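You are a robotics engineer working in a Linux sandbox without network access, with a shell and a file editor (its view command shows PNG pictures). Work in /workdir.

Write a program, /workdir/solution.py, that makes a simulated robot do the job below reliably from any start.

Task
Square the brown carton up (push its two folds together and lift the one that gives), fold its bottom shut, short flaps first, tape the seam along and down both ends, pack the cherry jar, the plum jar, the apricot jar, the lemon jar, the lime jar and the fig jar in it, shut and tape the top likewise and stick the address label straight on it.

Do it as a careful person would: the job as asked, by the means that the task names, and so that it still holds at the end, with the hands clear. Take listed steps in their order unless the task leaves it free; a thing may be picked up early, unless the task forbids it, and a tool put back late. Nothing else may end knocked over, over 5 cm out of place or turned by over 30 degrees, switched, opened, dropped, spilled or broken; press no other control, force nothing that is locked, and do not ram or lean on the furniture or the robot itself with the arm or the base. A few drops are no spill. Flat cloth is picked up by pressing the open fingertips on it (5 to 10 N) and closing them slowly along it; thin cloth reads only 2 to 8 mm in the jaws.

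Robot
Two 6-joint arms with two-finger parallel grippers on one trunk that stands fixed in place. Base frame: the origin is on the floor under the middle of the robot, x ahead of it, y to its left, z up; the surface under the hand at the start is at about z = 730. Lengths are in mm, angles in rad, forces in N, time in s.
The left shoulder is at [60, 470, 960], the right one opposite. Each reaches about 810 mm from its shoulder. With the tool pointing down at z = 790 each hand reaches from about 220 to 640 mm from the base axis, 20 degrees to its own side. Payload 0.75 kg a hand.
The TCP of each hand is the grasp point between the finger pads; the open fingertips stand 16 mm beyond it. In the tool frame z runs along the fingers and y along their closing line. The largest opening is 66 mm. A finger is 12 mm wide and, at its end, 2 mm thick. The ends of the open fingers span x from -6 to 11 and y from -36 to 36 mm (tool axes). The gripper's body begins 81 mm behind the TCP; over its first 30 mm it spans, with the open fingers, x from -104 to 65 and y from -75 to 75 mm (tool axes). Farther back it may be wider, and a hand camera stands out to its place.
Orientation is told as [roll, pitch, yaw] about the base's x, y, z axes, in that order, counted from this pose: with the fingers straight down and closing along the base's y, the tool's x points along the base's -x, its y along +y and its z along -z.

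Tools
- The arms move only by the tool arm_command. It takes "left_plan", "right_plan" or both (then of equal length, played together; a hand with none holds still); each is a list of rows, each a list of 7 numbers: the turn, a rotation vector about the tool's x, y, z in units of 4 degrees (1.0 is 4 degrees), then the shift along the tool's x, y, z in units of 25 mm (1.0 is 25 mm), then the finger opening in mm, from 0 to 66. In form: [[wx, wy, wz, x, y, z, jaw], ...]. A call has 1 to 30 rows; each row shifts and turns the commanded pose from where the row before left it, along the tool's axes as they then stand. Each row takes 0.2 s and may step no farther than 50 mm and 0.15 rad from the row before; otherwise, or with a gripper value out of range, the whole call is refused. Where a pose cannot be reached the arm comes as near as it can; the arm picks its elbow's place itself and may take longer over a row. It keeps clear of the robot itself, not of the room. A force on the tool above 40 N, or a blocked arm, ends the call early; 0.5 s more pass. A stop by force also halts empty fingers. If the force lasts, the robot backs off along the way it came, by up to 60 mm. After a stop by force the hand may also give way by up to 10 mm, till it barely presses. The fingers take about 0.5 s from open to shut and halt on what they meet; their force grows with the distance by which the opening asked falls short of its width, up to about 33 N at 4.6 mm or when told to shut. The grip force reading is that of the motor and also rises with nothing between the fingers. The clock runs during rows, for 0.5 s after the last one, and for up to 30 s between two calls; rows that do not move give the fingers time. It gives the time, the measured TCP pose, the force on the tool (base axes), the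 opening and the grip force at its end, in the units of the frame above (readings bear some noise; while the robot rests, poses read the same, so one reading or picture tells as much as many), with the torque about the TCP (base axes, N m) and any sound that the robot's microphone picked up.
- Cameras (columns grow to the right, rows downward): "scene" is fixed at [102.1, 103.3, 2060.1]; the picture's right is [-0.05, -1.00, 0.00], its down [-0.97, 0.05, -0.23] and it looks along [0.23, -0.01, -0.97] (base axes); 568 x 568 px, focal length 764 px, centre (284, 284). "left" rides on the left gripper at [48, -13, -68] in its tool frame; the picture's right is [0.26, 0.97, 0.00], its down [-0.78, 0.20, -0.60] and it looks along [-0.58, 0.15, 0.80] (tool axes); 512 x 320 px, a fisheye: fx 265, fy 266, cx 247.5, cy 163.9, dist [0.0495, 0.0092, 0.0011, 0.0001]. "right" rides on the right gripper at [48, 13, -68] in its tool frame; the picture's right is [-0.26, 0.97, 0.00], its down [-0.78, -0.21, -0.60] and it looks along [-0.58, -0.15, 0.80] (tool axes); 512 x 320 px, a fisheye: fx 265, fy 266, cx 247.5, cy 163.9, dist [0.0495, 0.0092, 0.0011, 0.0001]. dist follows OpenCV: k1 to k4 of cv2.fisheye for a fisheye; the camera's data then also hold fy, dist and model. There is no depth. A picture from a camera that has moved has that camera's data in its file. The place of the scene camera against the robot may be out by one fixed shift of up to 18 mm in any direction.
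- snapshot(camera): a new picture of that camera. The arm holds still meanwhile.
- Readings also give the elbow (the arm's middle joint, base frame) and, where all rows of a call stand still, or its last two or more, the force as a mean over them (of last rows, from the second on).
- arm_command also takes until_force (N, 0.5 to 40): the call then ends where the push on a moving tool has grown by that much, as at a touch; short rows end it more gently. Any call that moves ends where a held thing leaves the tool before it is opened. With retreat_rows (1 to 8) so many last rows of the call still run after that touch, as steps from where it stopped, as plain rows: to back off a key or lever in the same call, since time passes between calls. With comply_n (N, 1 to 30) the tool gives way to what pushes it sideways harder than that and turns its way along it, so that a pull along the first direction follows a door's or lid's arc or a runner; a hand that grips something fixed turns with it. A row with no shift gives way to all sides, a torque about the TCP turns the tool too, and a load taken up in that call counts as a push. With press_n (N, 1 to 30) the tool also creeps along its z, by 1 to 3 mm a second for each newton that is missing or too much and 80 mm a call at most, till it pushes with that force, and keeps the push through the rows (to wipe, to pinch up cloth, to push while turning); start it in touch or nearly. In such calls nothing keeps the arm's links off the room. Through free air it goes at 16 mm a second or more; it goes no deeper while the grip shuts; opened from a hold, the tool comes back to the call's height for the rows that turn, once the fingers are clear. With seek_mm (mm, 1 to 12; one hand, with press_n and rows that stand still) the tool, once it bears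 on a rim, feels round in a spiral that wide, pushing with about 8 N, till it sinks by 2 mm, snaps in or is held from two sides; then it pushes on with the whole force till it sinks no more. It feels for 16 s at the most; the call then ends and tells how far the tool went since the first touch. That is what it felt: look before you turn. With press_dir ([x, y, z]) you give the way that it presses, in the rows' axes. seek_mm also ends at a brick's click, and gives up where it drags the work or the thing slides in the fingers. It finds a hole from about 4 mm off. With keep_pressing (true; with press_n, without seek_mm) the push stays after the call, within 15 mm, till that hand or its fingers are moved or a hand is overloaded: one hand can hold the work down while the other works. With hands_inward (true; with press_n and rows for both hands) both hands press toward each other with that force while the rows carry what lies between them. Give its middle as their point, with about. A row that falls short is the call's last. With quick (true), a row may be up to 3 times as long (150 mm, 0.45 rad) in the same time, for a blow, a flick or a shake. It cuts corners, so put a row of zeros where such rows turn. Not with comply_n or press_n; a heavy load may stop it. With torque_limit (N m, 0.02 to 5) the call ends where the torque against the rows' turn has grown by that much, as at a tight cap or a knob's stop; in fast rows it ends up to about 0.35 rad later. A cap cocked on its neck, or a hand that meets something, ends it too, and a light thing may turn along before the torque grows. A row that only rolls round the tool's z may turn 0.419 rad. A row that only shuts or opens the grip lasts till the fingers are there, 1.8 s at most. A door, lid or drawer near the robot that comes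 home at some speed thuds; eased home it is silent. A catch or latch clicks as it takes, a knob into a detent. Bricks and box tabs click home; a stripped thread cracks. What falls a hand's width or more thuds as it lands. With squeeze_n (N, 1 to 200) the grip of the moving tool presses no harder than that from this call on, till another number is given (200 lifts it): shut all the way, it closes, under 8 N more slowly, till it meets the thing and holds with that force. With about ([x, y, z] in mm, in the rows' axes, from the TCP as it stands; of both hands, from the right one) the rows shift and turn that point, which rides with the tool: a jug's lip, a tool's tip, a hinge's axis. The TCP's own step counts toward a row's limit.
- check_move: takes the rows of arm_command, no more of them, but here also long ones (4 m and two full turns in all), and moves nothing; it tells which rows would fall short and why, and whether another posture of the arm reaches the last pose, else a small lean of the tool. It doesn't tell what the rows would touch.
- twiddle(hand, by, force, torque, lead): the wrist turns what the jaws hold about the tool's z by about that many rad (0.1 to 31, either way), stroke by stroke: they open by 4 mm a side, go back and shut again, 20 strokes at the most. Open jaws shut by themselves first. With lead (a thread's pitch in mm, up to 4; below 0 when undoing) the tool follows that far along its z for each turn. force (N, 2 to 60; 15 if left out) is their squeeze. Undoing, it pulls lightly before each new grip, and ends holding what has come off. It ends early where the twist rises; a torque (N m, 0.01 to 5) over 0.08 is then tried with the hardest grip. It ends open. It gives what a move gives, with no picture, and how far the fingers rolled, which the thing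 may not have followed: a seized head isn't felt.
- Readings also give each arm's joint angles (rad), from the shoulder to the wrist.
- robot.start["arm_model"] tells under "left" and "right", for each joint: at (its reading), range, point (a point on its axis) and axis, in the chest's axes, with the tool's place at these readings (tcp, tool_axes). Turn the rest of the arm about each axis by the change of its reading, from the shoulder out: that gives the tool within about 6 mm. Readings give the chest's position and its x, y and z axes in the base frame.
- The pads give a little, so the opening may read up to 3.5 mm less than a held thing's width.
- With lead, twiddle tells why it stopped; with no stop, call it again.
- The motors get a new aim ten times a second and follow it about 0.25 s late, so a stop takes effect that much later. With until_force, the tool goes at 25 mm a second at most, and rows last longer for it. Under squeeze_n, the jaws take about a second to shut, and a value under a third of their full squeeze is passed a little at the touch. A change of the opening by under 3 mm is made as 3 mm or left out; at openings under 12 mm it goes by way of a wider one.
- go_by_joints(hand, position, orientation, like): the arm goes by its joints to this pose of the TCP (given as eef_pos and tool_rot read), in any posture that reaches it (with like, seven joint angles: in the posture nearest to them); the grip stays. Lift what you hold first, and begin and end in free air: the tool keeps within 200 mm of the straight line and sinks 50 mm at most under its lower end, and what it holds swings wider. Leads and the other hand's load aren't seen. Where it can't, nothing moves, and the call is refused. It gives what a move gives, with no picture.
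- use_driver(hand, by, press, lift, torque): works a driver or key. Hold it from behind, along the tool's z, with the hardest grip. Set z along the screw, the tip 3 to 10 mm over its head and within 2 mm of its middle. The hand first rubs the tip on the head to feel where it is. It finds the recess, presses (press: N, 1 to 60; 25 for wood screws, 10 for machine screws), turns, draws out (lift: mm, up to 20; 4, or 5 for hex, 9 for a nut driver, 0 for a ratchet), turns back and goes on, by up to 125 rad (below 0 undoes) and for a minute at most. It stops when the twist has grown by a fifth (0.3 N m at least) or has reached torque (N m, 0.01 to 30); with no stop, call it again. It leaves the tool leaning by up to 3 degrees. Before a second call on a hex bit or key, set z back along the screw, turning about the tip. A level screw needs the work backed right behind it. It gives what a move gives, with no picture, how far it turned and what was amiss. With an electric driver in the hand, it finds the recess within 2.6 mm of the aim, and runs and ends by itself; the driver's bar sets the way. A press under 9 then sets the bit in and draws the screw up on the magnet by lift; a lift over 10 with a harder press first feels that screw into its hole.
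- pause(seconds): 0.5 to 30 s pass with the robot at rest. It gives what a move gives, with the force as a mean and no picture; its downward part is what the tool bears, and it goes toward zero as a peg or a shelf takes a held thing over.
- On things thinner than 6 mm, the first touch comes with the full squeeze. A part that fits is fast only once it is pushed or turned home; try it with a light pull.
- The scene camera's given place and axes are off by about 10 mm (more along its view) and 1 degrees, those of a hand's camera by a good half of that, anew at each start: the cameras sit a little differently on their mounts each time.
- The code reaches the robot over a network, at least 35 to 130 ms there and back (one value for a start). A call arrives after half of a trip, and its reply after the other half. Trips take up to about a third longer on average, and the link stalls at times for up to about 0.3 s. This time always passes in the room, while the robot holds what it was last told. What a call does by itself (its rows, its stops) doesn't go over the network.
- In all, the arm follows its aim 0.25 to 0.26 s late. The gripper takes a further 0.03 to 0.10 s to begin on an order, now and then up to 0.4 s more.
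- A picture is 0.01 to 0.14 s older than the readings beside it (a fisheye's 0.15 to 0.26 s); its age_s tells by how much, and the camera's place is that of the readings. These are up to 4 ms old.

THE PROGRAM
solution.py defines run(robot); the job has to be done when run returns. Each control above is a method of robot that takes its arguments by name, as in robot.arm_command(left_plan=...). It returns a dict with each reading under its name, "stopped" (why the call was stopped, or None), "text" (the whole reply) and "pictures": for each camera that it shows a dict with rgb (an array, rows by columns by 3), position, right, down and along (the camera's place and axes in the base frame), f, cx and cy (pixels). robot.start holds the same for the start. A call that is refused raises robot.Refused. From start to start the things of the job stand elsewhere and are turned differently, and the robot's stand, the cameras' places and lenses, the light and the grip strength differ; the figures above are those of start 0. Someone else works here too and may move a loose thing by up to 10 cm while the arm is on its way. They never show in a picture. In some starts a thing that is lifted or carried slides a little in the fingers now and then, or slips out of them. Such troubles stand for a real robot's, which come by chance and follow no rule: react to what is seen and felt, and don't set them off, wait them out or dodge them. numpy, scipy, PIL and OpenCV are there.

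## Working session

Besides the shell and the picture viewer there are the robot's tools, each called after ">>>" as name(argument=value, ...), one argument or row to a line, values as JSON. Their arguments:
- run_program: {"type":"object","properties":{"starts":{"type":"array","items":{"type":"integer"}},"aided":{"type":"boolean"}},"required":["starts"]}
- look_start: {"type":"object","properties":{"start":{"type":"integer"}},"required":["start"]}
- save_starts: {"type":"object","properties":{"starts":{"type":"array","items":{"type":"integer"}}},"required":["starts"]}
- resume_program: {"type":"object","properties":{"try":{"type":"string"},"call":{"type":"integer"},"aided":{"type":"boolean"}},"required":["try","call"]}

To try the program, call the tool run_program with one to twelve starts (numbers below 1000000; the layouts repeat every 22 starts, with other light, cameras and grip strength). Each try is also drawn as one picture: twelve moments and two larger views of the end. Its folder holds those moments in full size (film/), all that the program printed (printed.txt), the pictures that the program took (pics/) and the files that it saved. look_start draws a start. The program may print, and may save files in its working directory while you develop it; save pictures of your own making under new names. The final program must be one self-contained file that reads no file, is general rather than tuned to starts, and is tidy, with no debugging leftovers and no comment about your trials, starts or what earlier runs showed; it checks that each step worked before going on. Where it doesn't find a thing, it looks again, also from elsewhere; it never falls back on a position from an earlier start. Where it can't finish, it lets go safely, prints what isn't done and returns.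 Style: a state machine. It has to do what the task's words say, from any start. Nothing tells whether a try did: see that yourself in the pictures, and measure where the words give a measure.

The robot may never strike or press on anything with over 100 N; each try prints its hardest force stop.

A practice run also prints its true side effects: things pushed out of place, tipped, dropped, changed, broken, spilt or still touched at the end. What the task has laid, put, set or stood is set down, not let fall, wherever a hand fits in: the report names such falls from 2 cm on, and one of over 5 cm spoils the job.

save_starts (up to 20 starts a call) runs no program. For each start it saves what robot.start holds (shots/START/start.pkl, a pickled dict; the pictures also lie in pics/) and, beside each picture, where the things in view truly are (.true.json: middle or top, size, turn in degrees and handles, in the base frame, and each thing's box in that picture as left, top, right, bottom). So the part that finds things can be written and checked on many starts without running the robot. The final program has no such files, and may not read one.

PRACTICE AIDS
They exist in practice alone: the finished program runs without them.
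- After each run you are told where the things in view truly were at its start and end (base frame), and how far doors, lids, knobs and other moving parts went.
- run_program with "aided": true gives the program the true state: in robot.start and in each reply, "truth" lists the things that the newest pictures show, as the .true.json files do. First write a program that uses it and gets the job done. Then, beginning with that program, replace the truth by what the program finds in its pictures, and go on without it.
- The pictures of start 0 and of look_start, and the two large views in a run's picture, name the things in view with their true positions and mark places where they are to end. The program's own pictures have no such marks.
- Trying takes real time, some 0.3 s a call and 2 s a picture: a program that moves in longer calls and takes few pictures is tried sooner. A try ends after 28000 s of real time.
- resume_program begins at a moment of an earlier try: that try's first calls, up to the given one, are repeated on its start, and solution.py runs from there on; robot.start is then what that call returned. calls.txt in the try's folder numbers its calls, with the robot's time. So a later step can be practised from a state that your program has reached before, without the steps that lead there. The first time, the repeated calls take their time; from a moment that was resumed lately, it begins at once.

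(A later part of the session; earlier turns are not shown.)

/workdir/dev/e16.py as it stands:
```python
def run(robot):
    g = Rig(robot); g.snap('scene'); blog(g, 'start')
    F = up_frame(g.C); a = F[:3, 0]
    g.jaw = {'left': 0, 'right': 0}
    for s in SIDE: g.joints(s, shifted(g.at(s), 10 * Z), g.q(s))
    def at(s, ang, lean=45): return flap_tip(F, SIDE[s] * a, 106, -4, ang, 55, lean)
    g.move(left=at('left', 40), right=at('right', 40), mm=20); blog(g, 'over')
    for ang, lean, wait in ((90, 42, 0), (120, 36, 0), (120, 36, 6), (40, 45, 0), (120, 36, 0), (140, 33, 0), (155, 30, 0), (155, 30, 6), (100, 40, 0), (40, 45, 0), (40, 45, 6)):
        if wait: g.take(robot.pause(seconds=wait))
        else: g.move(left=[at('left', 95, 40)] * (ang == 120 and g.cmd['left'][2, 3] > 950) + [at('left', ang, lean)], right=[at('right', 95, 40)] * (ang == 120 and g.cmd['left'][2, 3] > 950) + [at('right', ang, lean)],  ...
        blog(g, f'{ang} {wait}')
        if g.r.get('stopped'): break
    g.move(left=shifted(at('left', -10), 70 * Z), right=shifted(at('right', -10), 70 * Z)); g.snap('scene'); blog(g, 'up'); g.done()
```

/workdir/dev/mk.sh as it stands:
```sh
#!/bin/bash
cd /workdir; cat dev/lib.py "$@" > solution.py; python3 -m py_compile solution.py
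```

>>> resume_program(
  try="021_start0",
  call=82,
  aided=true,
)

```text
start 0: the program crashed; ended at 133 s after 5 calls; force stops 0; side effects: pc carton left bottom is still touched; pc carton right bottom is still touched; pc carton back bottom is still touched; picture: runs/026_start0/film.png
truly, at the start (base frame, mm): cherry jar middle [352.0, -91.0, 753.0], turned 42.0 degrees; brown carton inside top [357.0, 255.0, 808.0], turned -90.0 degrees; plum jar middle [296.0, -181.0, 753.0], turned 144.0 degrees; apricot jar middle [512.0, -121.0, 753.0], turned -179.0 degrees; lemon jar middle [577.0, 97.0, 753.0], turned -28.0 degrees; lime jar middle [504.0, -38.0, 753.0], turned -81.0 degrees; fig jar middle [438.0, -191.0, 753.0], turned 176.0 degrees; address label middle [624.0, -114.0, 805.0], turned -76.0 degrees; brown carton back wall middle [406.0, 105.0, 741.0], turned to 178.0 degrees (shut 90.0, open 0.0); brown carton back bottom flap middle [312.0, 105.0, 741.0], turned to 0.0 degrees (shut 90.0, open 0.0); brown carton right wall middle [406.0, 75.0, 734.0], turned to 2.0 degrees (shut 90.0, open 0.0); brown carton right bottom flap middle [316.0, 75.0, 734.0], turned to -0.0 degrees (shut 90.0, open 0.0); brown carton back top flap middle [500.0, 105.0, 741.0], turned to 0.0 degrees (shut 90.0, open 0.0); brown carton left wall middle [407.0, 285.0, 738.0], turned to 2.0 degrees (shut 90.0, open 0.0); brown carton front bottom flap middle [313.0, 255.0, 732.0], turned to 0.0 degrees (shut 90.0, open 0.0); brown carton left bottom flap middle [317.0, 285.0, 738.0], turned to 0.0 degrees (shut 90.0, open 0.0)
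truly, at the end (base frame, mm): brown carton middle [296.0, 208.0, 861.0], turned -137.0 degrees; cherry jar middle [352.0, -91.0, 753.0], turned 42.0 degrees; brown carton inside top [349.0, 152.0, 911.0], turned -137.0 degrees; plum jar middle [296.0, -181.0, 753.0], turned 144.0 degrees; apricot jar middle [512.0, -121.0, 753.0], turned -179.0 degrees; lemon jar middle [577.0, 97.0, 753.0], turned -28.0 degrees; lime jar middle [504.0, -38.0, 753.0], turned -81.0 degrees; fig jar middle [438.0, -191.0, 753.0], turned 176.0 degrees; address label middle [624.0, -114.0, 805.0], turned -76.0 degrees; brown carton right bottom flap middle [298.0, 104.0, 911.0], turned to 93.7 degrees (shut 90.0, open 0.0); brown carton left bottom flap middle [398.0, 199.0, 909.0], turned to 97.0 degrees (shut 90.0, open 0.0); brown carton right wall middle [270.0, 78.0, 861.0], turned to 89.4 degrees (shut 90.0, open 0.0); brown carton left wall middle [426.0, 225.0, 861.0], turned to 89.4 degrees (shut 90.0, open 0.0); brown carton back bottom flap middle [402.0, 94.0, 955.0], turned to -3.3 degrees (shut 90.0, open 0.0); brown carton front bottom flap middle [295.0, 209.0, 955.0], turned to -1.5 degrees (shut 90.0, open 0.0); brown carton back wall middle [400.0, 95.0, 861.0], turned to 90.6 degrees (shut 90.0, open 0.0)
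truly, parts that move: brown carton back wall turns from 90 (shut) to 0 (open) degrees: 178 at the start, 90.6 to 178 on the way, 90.6 at the end; brown carton back bottom flap turns from 90 (shut) to 0 (open) degrees: 0 at the start, -3.8 to 0 on the way, -3.3 at the end; brown carton right wall turns from 90 (shut) to 0 (open) degrees: 2 at the start, 2 to 89.4 on the way, 89.4 at the end; brown carton right bottom flap turns from 90 (shut) to 0 (open) degrees: -0 at the start, -0 to 93.8 on the way, 93.7 at the end; brown carton back top flap turns from 90 (shut) to 0 (open) degrees: 0 at the start, 0 to 0 on the way, 0 at the end; brown carton left wall turns from 90 (shut) to 0 (open) degrees: 2 at the start, 2 to 89.4 on the way, 89.4 at the end; brown carton front bottom flap turns from 90 (shut) to 0 (open) degrees: 0 at the start, -1.5 to 0 on the way, -1.5 at the end; brown carton left bottom flap turns from 90 (shut) to 0 (open) degrees: 0 at the start, 0 to 97 on the way, 97 at the end
[127] start | L [442, 232, 1051] e[0, 0, 0] 0.0d F[-9, 3, -4] g0 | R [254, 63, 1031] e[0, 0, 0] 0.0d F[0, 0, -4] g0
      C [345, 148, 861] u [0.72, 0.69, -0.0] w [0.0, -0.0, -1.0] th 87 kb=-4 fb=-2 lb=65 rb=66
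[131] over | L [405, 204, 964] e[1, -1, -3] 0.7d F[8, -2, -1] g0 | R [286, 93, 962] e[0, 1, -5] 0.5d F[-2, -7, 0] g0
      C [345, 148, 861] u [0.72, 0.69, -0.0] w [0.0, -0.0, -1.0] th 87 kb=-4 fb=-2 lb=65 rb=66
[132] 90 0 | L [390, 188, 925] e[0, -2, 0] 0.6d F[3, -1, 3] g0 | R [300, 110, 932] e[-1, 5, 7] 1.1d F[-4, -8, 8] g0
      C [348, 152, 861] u [0.73, 0.68, -0.0] w [0.0, -0.0, -1.0] th 89 kb=-3 fb=-2 lb=97 rb=94
Traceback (most recent call last):
  File "solution.py", line 255, in run
    else: g.move(left=[at('left', 95, 40)] * (ang == 120 and g.cmd['left'][2, 3] > 950) + [at('left', ang, lean)], right=[at('right', 95, 40)] * (ang == 120 and g.cmd['left'][2, 3] > 950) + [at('right', ang, lean)], mm=10, hold=1)
                      ~~~~~~~~~~~~~~~~~~~~~^~~~~~~~~~~~~~~~~~~~~~~~~~~~~~~~~~~~~~~~~~~~
TypeError: can't multiply sequence by non-int of type 'numpy.bool'
```

```bash
cd /workdir; python3 - <<'E'
s=open('/workdir/dev/e16.py').read()
s=s.replace("(ang == 120 and g.cmd['left'][2, 3] > 950)","int(ang == 120 and g.cmd['left'][2, 3] > 950)")
open('/workdir/dev/e16.py','w').write(s)
E
sh dev/mk.sh dev/box.py dev/e16.py
```

```text
(no output)
```

>>> resume_program(
  try="021_start0",
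  call=82,
  aided=true,
)

```text
start 0: the program ran to its end; ended at 167 s after 17 calls; force stops 0; side effects: none; picture: runs/027_start0/film.png
truly, at the start (base frame, mm): cherry jar middle [352.0, -91.0, 753.0], turned 42.0 degrees; brown carton inside top [357.0, 255.0, 808.0], turned -90.0 degrees; plum jar middle [296.0, -181.0, 753.0], turned 144.0 degrees; apricot jar middle [512.0, -121.0, 753.0], turned -179.0 degrees; lemon jar middle [577.0, 97.0, 753.0], turned -28.0 degrees; lime jar middle [504.0, -38.0, 753.0], turned -81.0 degrees; fig jar middle [438.0, -191.0, 753.0], turned 176.0 degrees; address label middle [624.0, -114.0, 805.0], turned -76.0 degrees; brown carton back wall middle [406.0, 105.0, 741.0], turned to 178.0 degrees (shut 90.0, open 0.0); brown carton back bottom flap middle [312.0, 105.0, 741.0], turned to 0.0 degrees (shut 90.0, open 0.0); brown carton right wall middle [406.0, 75.0, 734.0], turned to 2.0 degrees (shut 90.0, open 0.0); brown carton right bottom flap middle [316.0, 75.0, 734.0], turned to -0.0 degrees (shut 90.0, open 0.0); brown carton back top flap middle [500.0, 105.0, 741.0], turned to 0.0 degrees (shut 90.0, open 0.0); brown carton left wall middle [407.0, 285.0, 738.0], turned to 2.0 degrees (shut 90.0, open 0.0); brown carton front bottom flap middle [313.0, 255.0, 732.0], turned to 0.0 degrees (shut 90.0, open 0.0); brown carton left bottom flap middle [317.0, 285.0, 738.0], turned to 0.0 degrees (shut 90.0, open 0.0)
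truly, at the end (base frame, mm): brown carton middle [298.0, 207.0, 861.0], turned -136.0 degrees; cherry jar middle [352.0, -91.0, 753.0], turned 42.0 degrees; brown carton inside top [351.0, 152.0, 911.0], turned -136.0 degrees; plum jar middle [296.0, -181.0, 753.0], turned 144.0 degrees; apricot jar middle [512.0, -121.0, 753.0], turned -179.0 degrees; lemon jar middle [577.0, 97.0, 753.0], turned -28.0 degrees; lime jar middle [504.0, -38.0, 753.0], turned -81.0 degrees; fig jar middle [438.0, -191.0, 753.0], turned 176.0 degrees; address label middle [624.0, -114.0, 805.0], turned -76.0 degrees; brown carton left bottom flap middle [399.0, 200.0, 920.0], turned to 79.4 degrees (shut 90.0, open 0.0); brown carton right bottom flap middle [301.0, 102.0, 919.0], turned to 81.7 degrees (shut 90.0, open 0.0); brown carton front bottom flap middle [297.0, 208.0, 955.0], turned to -1.4 degrees (shut 90.0, open 0.0); brown carton back bottom flap middle [404.0, 93.0, 955.0], turned to -4.1 degrees (shut 90.0, open 0.0); brown carton right wall middle [274.0, 76.0, 861.0], turned to 88.3 degrees (shut 90.0, open 0.0); brown carton left wall middle [427.0, 226.0, 861.0], turned to 88.3 degrees (shut 90.0, open 0.0); brown carton back wall middle [402.0, 95.0, 861.0], turned to 91.7 degrees (shut 90.0, open 0.0)
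truly, parts that move: brown carton back wall turns from 90 (shut) to 0 (open) degrees: 178 at the start, 89.6 to 178 on the way, 91.7 at the end; brown carton back bottom flap turns from 90 (shut) to 0 (open) degrees: 0 at the start, -5.5 to 0 on the way, -4.1 at the end; brown carton right wall turns from 90 (shut) to 0 (open) degrees: 2 at the start, 2 to 90.4 on the way, 88.3 at the end; brown carton right bottom flap turns from 90 (shut) to 0 (open) degrees: -0 at the start, -0 to 136 on the way, 81.7 at the end; brown carton back top flap turns from 90 (shut) to 0 (open) degrees: 0 at the start, 0 to 0 on the way, 0 at the end; brown carton left wall turns from 90 (shut) to 0 (open) degrees: 2 at the start, 2 to 90.4 on the way, 88.3 at the end; brown carton front bottom flap turns from 90 (shut) to 0 (open) degrees: 0 at the start, -1.5 to 0 on the way, -1.4 at the end; brown carton left bottom flap turns from 90 (shut) to 0 (open) degrees: 0 at the start, 0 to 131.7 on the way, 79.4 at the end
, 111, 932] e[-1, 5, 8] 1.0d F[-5, -9, 8] g0
      C [348, 152, 861] u [0.73, 0.68, 0.0] w [0.0, -0.0, -1.0] th 89 kb=-3 fb=-2 lb=96 rb=93
[134] 120 0 | L [393, 192, 898] e[-1, -4, 0] 0.6d F[0, -1, 4] g0 | R [299, 109, 930] e[3, 7, 31] 3.3d F[-6, -12, 18] g0
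      C [349, 153, 861] u [0.73, 0.69, -0.0] w [0.0, -0.0, -1.0] th 90 kb=-3 fb=-2 lb=124 rb=97
[141] 120 6 | L [392, 192, 897] e[-2, -3, -2] 0.7d F[-1, 0, 4] g0 | R [299, 109, 930] e[3, 8, 31] 3.2d F[-7, -11, 19] g0
      C [349, 153, 861] u [0.73, 0.68, -0.0] w [0.0, -0.0, -1.0] th 90 kb=-3 fb=-1 lb=125 rb=97
[143] 40 0 | L [406, 204, 964] e[1, -1, -2] 0.7d F[0, -1, -3] g0 | R [287, 94, 958] e[1, 2, -8] 0.9d F[3, 9, 0] g0
      C [349, 153, 861] u [0.73, 0.68, -0.0] w [0.0, -0.0, -1.0] th 90 kb=-3 fb=-1 lb=75 rb=66
[146] 120 0 | L [392, 192, 896] e[-3, -3, -2] 1.0d F[-1, 0, 4] g0 | R [301, 105, 900] e[5, 3, 2] 0.5d F[-1, -6, 4] g0
      C [349, 154, 861] u [0.73, 0.68, -0.0] w [0.0, -0.0, -1.0] th 90 kb=-3 fb=-1 lb=125 rb=133
[147] 140 0 | L [396, 190, 894] e[-7, -14, 10] 1.9d F[-6, -6, 18] g0 | R [303, 101, 900] e[15, 7, 16] 3.0d F[13, 22, 12] g0
      C [351, 151, 861] u [0.73, 0.69, 0.0] w [0.0, -0.0, -1.0] th 90 kb=-4 fb=-1 lb=128 rb=134
[148] 155 0 | L [398, 187, 893] e[-13, -24, 16] 3.0d F[-17, -11, 19] g0 | R [303, 94, 900] e[24, 8, 23] 4.7d F[21, 28, 7] g0
      C [352, 147, 861] u [0.72, 0.69, -0.0] w [0.0, -0.0, -1.0] th 88 kb=-6 fb=-1 lb=131 rb=136
[155] 155 6 | L [399, 187, 892] e[-12, -24, 15] 2.7d F[-16, -11, 19] g0 | R [303, 92, 900] e[24, 6, 23] 4.6d F[20, 26, 7] g0
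      C [353, 146, 861] u [0.72, 0.69, -0.0] w [0.0, -0.0, -1.0] th 88 kb=-6 fb=-1 lb=132 rb=136
[156] 100 0 | L [391, 190, 914] e[0, -1, -2] 0.2d F[-1, -1, -3] g0 | R [301, 108, 914] e[1, 2, -2] 0.3d F[0, -2, 0] g0
      C [350, 151, 861] u [0.71, 0.7, -0.0] w [0.0, -0.0, -1.0] th 88 kb=-4 fb=-1 lb=109 rb=116
[158] 40 0 | L [406, 205, 964] e[2, 0, -2] 0.5d F[-1, 0, -4] g0 | R [285, 96, 958] e[-1, 4, -8] 0.5d F[2, 8, -1] g0
      C [350, 151, 861] u [0.71, 0.7, 0.0] w [0.0, -0.0, -1.0] th 88 kb=-4 fb=-1 lb=79 rb=82
[165] 40 6 | L [407, 205, 967] e[2, 0, 0] 0.1d F[0, 0, -3] g0 | R [284, 95, 959] e[-2, 3, -7] 0.5d F[2, 7, -1] g0
      C [350, 151, 861] u [0.71, 0.7, 0.0] w [0.0, -0.0, -1.0] th 88 kb=-4 fb=-1 lb=79 rb=82
[166] up | L [440, 235, 1046] e[2, -1, -2] 0.4d F[-9, 3, -3] g0 | R [254, 64, 1048] e[0, 3, -1] 0.4d F[2, 7, 0] g0
      C [350, 151, 861] u [0.71, 0.7, 0.0] w [0.0, -0.0, -1.0] th 88 kb=-4 fb=-1 lb=79 rb=82
```

```bash
cd /workdir; ls; ls runs | tail -8; wc -l dev/*.py
```

```text
__pycache__
dev
pics
runs
shots
solution.py
start0
v
022_start0
023_start0
024_start1
024_start2
024_start3
025_start0
026_start0
027_start0
   66 dev/box.py
   20 dev/e1.py
   29 dev/e10.py
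   16 dev/e11.py
   16 dev/e12.py
   31 dev/e13.py
   25 dev/e14.py
   15 dev/e15.py
   13 dev/e16.py
   19 dev/e2.py
   19 dev/e3.py
   11 dev/e4.py
   18 dev/e5.py
   18 dev/e6.py
   16 dev/e7.py
    6 dev/e8.py
   24 dev/e9.py
   14 dev/fric.py
   21 dev/gun.py
  179 dev/lib.py
   15 dev/sheet.py
   25 dev/tools.py
  616 total
```

```bash
cd /workdir; cat dev/lib.py; cat dev/box.py
```

```text
import math, time, pickle
import numpy as np, cv2
from scipy.spatial.transform import Rotation as Rot

TABLE = 730.0
DOWN = np.diag([-1.0, 1.0, -1.0])
X, Y, Z = np.eye(3)
SIDE = {'left': 1.0, 'right': -1.0}
def vec(*a): return np.array(a, float)
def unit(v): v = np.asarray(v, float); return v / np.linalg.norm(v)
def turn(axis, deg): return Rot.from_rotvec(unit(axis) * math.radians(deg)).as_matrix()
def pose(p, R=DOWN):
    T = np.eye(4); T[:3, :3] = R; T[:3, 3] = p; return T
def inv(T): return pose(-T[:3, :3].T @ T[:3, 3], T[:3, :3].T)
def apply(T, p): return np.asarray(p, float) @ T[:3, :3].T + T[:3, 3]
def shifted(T, d): return pose(T[:3, 3] + d, T[:3, :3])
def about(p, axis, deg):
    R = turn(axis, deg); return pose(np.asarray(p) - R @ p, R)
def aim(z, y):
    z = unit(z); y = unit(np.asarray(y, float) - z * np.dot(y, z)); return np.column_stack([np.cross(y, z), y, z])
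def rotvec(R): return Rot.from_matrix(R).as_rotvec()
def blend(A, B, t):
    return pose(A[:3, 3] + t * (B[:3, 3] - A[:3, 3]), A[:3, :3] @ Rot.from_rotvec(t * rotvec(A[:3, :3].T @ B[:3, :3])).as_matrix())
def gap(A, B): return np.linalg.norm(A[:3, 3] - B[:3, 3]), np.linalg.norm(rotvec(A[:3, :3].T @ B[:3, :3]))

LIM = np.array([[-3.054, 3.054], [-1.815, 1.2217], [0.035, 3.1067], [-3.054, 3.054], [-1.8326, 2.199], [-3.054, 3.054]])
UP, FORE, HAND, BEND = 305.94, 300.0, 200.0, 0.1974
def fk(side, q):
    s = SIDE[side]; sh = vec(60, 470 * s, 960)
    R = turn(Z, -s * math.degrees(q[0]))
    el = sh + R @ turn(Y, math.degrees(q[1] + BEND)) @ Z * UP
    R = R @ turn(Y, math.degrees(q[1] + q[2]))
    wr = el + R @ Z * FORE
    R = R @ turn(Z, -s * math.degrees(q[3])) @ turn(Y, math.degrees(q[4])) @ turn(Z, -s * math.degrees(q[5]))
    return pose(wr + R @ Z * HAND, R), el, wr
def ik(side, T, flip=False):
    s = SIDE[side]; w = T[:3, 3] - HAND * T[:3, 2] - vec(60, 470 * s, 960)
    d = np.linalg.norm(w)
    if d > UP + FORE - 0.01: return None
    az = math.atan2(w[1], w[0])
    a = math.atan2(math.hypot(w[0], w[1]), w[2]) - math.acos((UP ** 2 + d ** 2 - FORE ** 2) / (2 * UP * d))
    e = math.pi - math.acos((UP ** 2 + FORE ** 2 - d ** 2) / (2 * UP * FORE))
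    M = (turn(Z, math.degrees(az)) @ turn(Y, math.degrees(a + e))).T @ T[:3, :3]
    k = -1.0 if flip else 1.0
    return np.array([-s * az, a - BEND, e + BEND, -s * math.atan2(k * M[1, 2], k * M[0, 2]), k * math.acos(np.clip(M[2, 2], -1, 1)), -s * math.atan2(k * M[2, 1], -k * M[2, 0])])
def margin(q): return -9 if q is None else float(np.min(np.minimum(q - LIM[:, 0], LIM[:, 1] - q)))

def follow(side, q, path):
    worst = 9.0
    for T in path:
        best = None
        for flip in (False, True):
            c = ik(side, T, flip)
            if c is None: return None, -9
            c[[3, 5]] += 2 * math.pi * np.round((q[[3, 5]] - c[[3, 5]]) / (2 * math.pi))
            if best is None or np.abs(c - q).sum() < np.abs(best - q).sum(): best = c
        q = best; worst = min(worst, margin(q), (530 - fk(side, q)[1][1]) / 100)
        if worst < 0: break
    return q, worst

CAM = {'left': pose([48, -13, -68], np.column_stack([unit([0.26, 0.97, 0]), unit([-0.78, 0.2, -0.6]), unit([-0.58, 0.15, 0.8])])),
       'right': pose([48, 13, -68], np.column_stack([unit([-0.26, 0.97, 0]), unit([-0.78, -0.21, -0.6]), unit([-0.58, -0.15, 0.8])]))}
for _T in CAM.values(): _T[:3, :3] = Rot.from_matrix(_T[:3, :3]).as_matrix()
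def view_pose(side, target, direction, dist, right):
    z = unit(direction); x = unit(np.asarray(right, float) - z * np.dot(right, z))
    return pose(np.asarray(target) - dist * z, np.column_stack([x, np.cross(z, x), z])) @ inv(CAM[side])

PLAY = np.radians([0.22, 1.05, 0.52, 0.17, 0.26, 0.24]); SAG = np.radians([0, 0.3, 0.1, 0, 0, 0])
class Rig:
    def __init__(self, robot):
        self.robot = robot; self.r = robot.start; self.n = 0
        self.cmd = {}; self.sent = {}; self.way = {}; self.want = {}; self.sag = {s: SAG.copy() for s in SIDE}
        for s in SIDE: self.resync(s)
        self.jaw = {s: (66.0 if self.r[s + '_finger_gap'] > 64 else 0.0 if self.r[s + '_finger_force'] > 5 else self.r[s + '_finger_gap']) for s in SIDE}
        self.truth = {}; self.take(robot.start)
        for s, T in globals().get('SENT', {}).items(): self.sent[s] = np.array(T)
    def resync(self, s, sent=None):
        self.cmd[s] = self.at(s); self.sent[s] = self.at(s) if sent is None else sent; self.way[s] = np.zeros(6); self.want[s] = self.q(s)
    def take(self, r):
        if 'time' in r: self.r = r
        if 'truth' in r: self.truth = {t['name'].replace('brown carton ', ''): t for t in r['truth']}
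        return r
    def at(self, s):
        return pose(self.r[s + '_eef_pos'], Rot.from_euler('xyz', self.r[s + '_tool_rot']).as_matrix() @ DOWN)
    def force(self, s): return np.array(self.r.get(s + '_mean force', self.r[s + '_force']))
    def q(self, s): return np.delete(self.r[s + '_joint angles'], 2)
    def snap(self, c):
        return self.take(self.robot.snapshot(camera=c))['pictures'][c]
    def steps(self, A, B, mm, rad):
        d, a = gap(A, B); return max(1, math.ceil(max(d / mm, a / rad) - 1e-6))
    def lead(self, s, T):
        q, m = follow(s, self.want[s], [T])
        if m < 0: print('  !! path fails', s, round(m, 2), None if q is None else np.round(q, 2))
        if q is None: return T
        self.way[s] = np.clip(self.way[s] + (q - self.want[s]) / np.maximum(0.004, PLAY / 4), -1, 1); self.want[s] = q
        return T @ inv(fk(s, q)[0]) @ fk(s, q + PLAY * self.way[s] - self.sag[s])[0]
    def move(self, left=None, right=None, mm=35.0, rad=0.11, jaw=None, hold=0, **opt):
        goal = {s: ([g] if isinstance(g, np.ndarray) else list(g)) for s, g in (('left', left), ('right', right)) if g is not None}
        n = max(map(len, goal.values()))
        for s, g in goal.items(): g += [g[-1]] * (n - len(g))
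        for s in goal:
            if jaw is not None: self.jaw[s] = jaw.get(s, self.jaw[s]) if isinstance(jaw, dict) else jaw
        path = {s: [self.cmd[s]] for s in goal}
        for i in range(n):
            k = max(self.steps(path[s][-1], goal[s][i], mm, rad) for s in goal)
            for s in goal:
                A = path[s][-1]; path[s] += [blend(A, goal[s][i], (j + 1) / k) for j in range(k)]
        led = {s: [self.sent[s]] for s in goal}
        for i in range(1, len(path[next(iter(goal))])):
            nxt = {s: self.lead(s, path[s][i]) for s in goal}
            k = max(self.steps(led[s][-1], nxt[s], 49, 0.148) for s in goal)
            for s in goal:
                A = led[s][-1]; led[s] += [blend(A, nxt[s], (j + 1) / k) for j in range(k)]
        for s in goal: led[s] += [led[s][-1]] * hold; self.cmd[s] = path[s][-1]
        total = len(led[next(iter(goal))]) - 1
        for a in range(0, total, 30):
            plan = {}
            for s in goal:
                P = led[s][a:a + 31]; rows = []
                for A, B in zip(P, P[1:]):
                    D = inv(A) @ B
                    rows.append([*(np.degrees(rotvec(D[:3, :3])) / 4), *(D[:3, 3] / 25), self.jaw[s]])
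                plan[s + '_plan'] = np.round(rows, 5).tolist(); self.sent[s] = P[-1]
            r = self.take(self.robot.arm_command(**plan, **opt)); self.n += 1
            odd = [l for l in r['text'].split('\n') if not l.startswith(('left_', 'right_', 'chest', 'time', 'left joints allow', 'right joints allow', 'hardest press', 'stops so far'))]
            if odd: print('  note:', [o[:170] for o in odd])
            self.failed = bool(r['stopped'] or any('short' in l for l in odd))
            if self.failed:
                for s in goal: self.resync(s)
                break
        return r
    def grip(self, s, w, **opt): return self.move(**{s: self.cmd[s]}, jaw=w, **opt)
    def joints(self, s, T, like=None):
        kw = {} if like is None else {'like': np.insert(like, 2, 0).tolist()}
        r = self.take(self.robot.go_by_joints(hand=s, position=T[:3, 3].tolist(), orientation=Rot.from_matrix(T[:3, :3] @ DOWN.T).as_euler('xyz').tolist(), **kw))
        self.resync(s); return r
    def done(self): print('SENT =', {s: np.round(T, 5).tolist() for s, T in self.sent.items()}, file=open('sent.py', 'w'))
    def log(self, tag, sides='left right', parts=True):
        t = f"[{self.r['time']:.0f}] {tag}"
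        for s in sides.split():
            A = self.at(s)
            t += f" | {s[0].upper()} {np.round(A[:3,3]).astype(int).tolist()} e{np.round(A[:3,3]-self.cmd[s][:3,3]).astype(int).tolist()} {math.degrees(gap(A,self.cmd[s])[1]):.1f}d F{np.round(self.force(s)).astype(int).tolist()} g{self.r[s+'_finger_gap']:.0f}"
        if parts: t += '\n      ' + self.parts()
        print(t)
    def parts(self):
        o = []
        for k, v in self.truth.items():
            if 'now' in v: o.append(''.join(w[0] for w in k.replace('back', 'k').split()[:-1]) + f"={v['now']:.0f}")
            elif k in ('brown carton', 'inside', 'red tape gun'): o.append(f"{k.split()[-1]}{[int(x) for x in v.get('centre', v.get('top'))]}y{v['yaw']:.0f}t{v.get('tilt','')}")
        return ' '.join(sorted(o))
def tip(p, R, out=16.0): return pose(np.asarray(p, float) - out * R[:, 2], R)
class Picture:
    def __init__(self, d):
        self.rgb = np.asarray(d['rgb']); self.fish = d.get('model') == 'fisheye'
        self.T = pose(d['position'], Rot.from_matrix(np.column_stack([d['right'], d['down'], d['along']])).as_matrix())
        self.f = vec(d['f'], d.get('fy', d['f'])); self.c = vec(d['cx'], d['cy']); self.k = np.asarray(d.get('dist', [0] * 4), float)
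    def bend(self, th):
        t2 = th * th; k = self.k
        return th * (1 + t2 * (k[0] + t2 * (k[1] + t2 * (k[2] + t2 * k[3]))))
    def project(self, P, T=None):
        T = self.T if T is None else T
        q = (np.asarray(P, float) - T[:3, 3]) @ T[:3, :3]
        if not self.fish: return self.c + self.f * q[..., :2] / np.maximum(q[..., 2:], 1e-6)
        r = np.maximum(np.hypot(q[..., 0], q[..., 1]), 1e-9)
        return self.c + self.f * q[..., :2] * (self.bend(np.arctan2(r, q[..., 2])) / r)[..., None]
    def ray(self, uv):
        m = (np.asarray(uv, float) - self.c) / self.f
        if not self.fish: d = np.concatenate([m, np.ones(m.shape[:-1] + (1,))], -1)
        else:
            r = np.maximum(np.hypot(m[..., 0], m[..., 1]), 1e-9); th = r.copy()
            for _ in range(8): th = th * r / self.bend(th)
            d = np.concatenate([m * (np.sin(th) / r)[..., None], np.cos(th)[..., None]], -1)
        return (d / np.linalg.norm(d, axis=-1, keepdims=True)) @ self.T[:3, :3].T
    def on_level(self, uv, z):
        d = self.ray(uv); o = self.T[:3, 3]
        return o + d * ((z - o[2]) / d[..., 2])[..., None]
    def sample(self, P):
        uv = self.project(P).astype(np.float32)
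        return cv2.remap(self.rgb, uv[..., 0], uv[..., 1], cv2.INTER_LINEAR)
from scipy.optimize import least_squares
def box_points(th):
    t = math.radians(th); d = vec(-math.cos(t), math.sin(t), 0) * 73
    u = vec(105, 0, 0)
    P = {'brown carton': -d + vec(0, 0, 0), 'back wall': d, 'left wall': u, 'right wall': -u}
    for e, s in (('bottom', -1), ('top', 1)):
        P[f'front {e} flap'] = -d + Z * 56 * s; P[f'back {e} flap'] = d + Z * 56 * s
        P[f'left {e} flap'] = u + Z * 52 * s; P[f'right {e} flap'] = -u + Z * 52 * s
    return P
def box_true(g, guess=None):
    t = g.truth; th = getattr(g, 'th', 90.0)
    for k in ('left wall', 'right wall'):
        if k in t: th = t[k]['now']
    if 'back wall' in t: th = 180 - t['back wall']['now']
    g.th = th; P = box_points(th); A = []; B = []
    for k, p in P.items():
        if k in t: A.append(p); B.append(t[k]['pivot'] if 'flap' in k else t[k]['centre'])
    if 'inside' in t: A.append(-vec(-math.cos(math.radians(th)), math.sin(math.radians(th)), 0) * 73 + vec(0, 75, -50)); B.append(t['inside']['top'])
    A = np.array(A); B = np.array(B)
    if len(A) < 3: return getattr(g, 'C', None)
    R = Rot.align_vectors(B - B.mean(0), A - A.mean(0))[0].as_matrix()
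    g.C = pose(B.mean(0) - R @ A.mean(0), R); return g.C
def blog(g, tag, sides='left right'):
    g.log(tag, sides, parts=False); C = box_true(g)
    fl = ' '.join(''.join(w[0] for w in k.replace('back', 'k').split()[:-1]) + f"={v['now']:.0f}" for k, v in sorted(g.truth.items()) if 'flap' in k)
    if C is not None: print('      C', np.round(C[:3, 3]).astype(int).tolist(), 'u', np.round(C[:3, 0], 2).tolist(), 'w', np.round(C[:3, 2], 2).tolist(), 'th %.0f' % g.th, fl)
def clamp_poses(c, u, swing, half, lean=47):
    out = []
    for s in (1, -1):
        z = -s * u * math.sin(math.radians(lean)) - Z * math.cos(math.radians(lean))
        R = turn(u, swing) @ aim(z, -s * np.cross(u, Z))
        out.append(tip(c + s * u * half, R))
    return out
def stroke(g, c0, u0, c1, u1, top, sq=9):
    L, R = clamp_poses(c0, u0, -33, 105 + 25)
    g.move(left=shifted(L, 110 * Z), right=shifted(R, 110 * Z), jaw=60)
    g.move(left=L, right=R, mm=25, hold=1); blog(g, 'beside')
    L, R = clamp_poses(c0, u0, -33, 105 - sq); g.move(left=L, right=R, mm=8, hold=2); blog(g, 'squeezed')
    g.snap('scene')
    P = []
    for t in np.linspace(0, 1, 13)[1:]:
        c = c0 + (c1 - c0) * t; c[2] = np.interp(t, [0, .25, .75, 1], [c0[2], top, top, c1[2] + 15])
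        P.append(clamp_poses(c, unit(u0 + (u1 - u0) * t), -33 + 90 * t, 105 - sq))
    for a in (0, 4, 8):
        g.move(left=[p[0] for p in P[a:a + 4]], right=[p[1] for p in P[a:a + 4]], mm=15, rad=0.07); blog(g, 'turn')
    L, R = clamp_poses(c1 - 8 * Z, u1, 57, 105 - sq); g.move(left=L, right=R, mm=8, hold=1); blog(g, 'down')
    L, R = clamp_poses(c1, u1, 57, 105 + 30); g.move(left=L, right=R, mm=8, hold=1); blog(g, 'open'); g.snap('scene')
def dense(path, mm=30, rad=0.1):
    out = [path[0]]
    for B in path[1:]:
        A = out[-1]; d, a = gap(A, B); k = max(1, math.ceil(max(d / mm, a / rad)))
        out += [blend(A, B, (j + 1) / k) for j in range(k)]
    return out
def goto(g, side, path):
    q, m = follow(side, g.q(side), dense([g.cmd[side]] + path))
    if m > 0.1: return g.move(**{side: path[0]})
    best = max((ik(side, path[0], f) for f in (False, True)), key=lambda q: -9 if q is None else min(margin(q), follow(side, q, dense(path))[1]))
    print('  by joints', side, np.round(best, 2), round(follow(side, best, dense(path))[1], 2))
    return g.joints(side, path[0], like=best)
def up_frame(C):
    a = unit(C[:3, 0] * [1, 1, 0]); a = a if a[1] > 0 else -a
    return pose(C[:3, 3] + 56 * Z, np.column_stack([a, np.cross(Z, a), Z]))
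def flap_tip(F, n, half, dz, ang, r=55, lean=45, side=0):
    t = math.radians(ang); l = math.radians(lean)
    p = F[:3, 3] + n * (half - r * math.sin(t)) + Z * (dz + r * math.cos(t)) + side * np.cross(Z, n)
    return tip(p, aim(-n * math.sin(l) - Z * math.cos(l), np.cross(Z, n) * -1))
```

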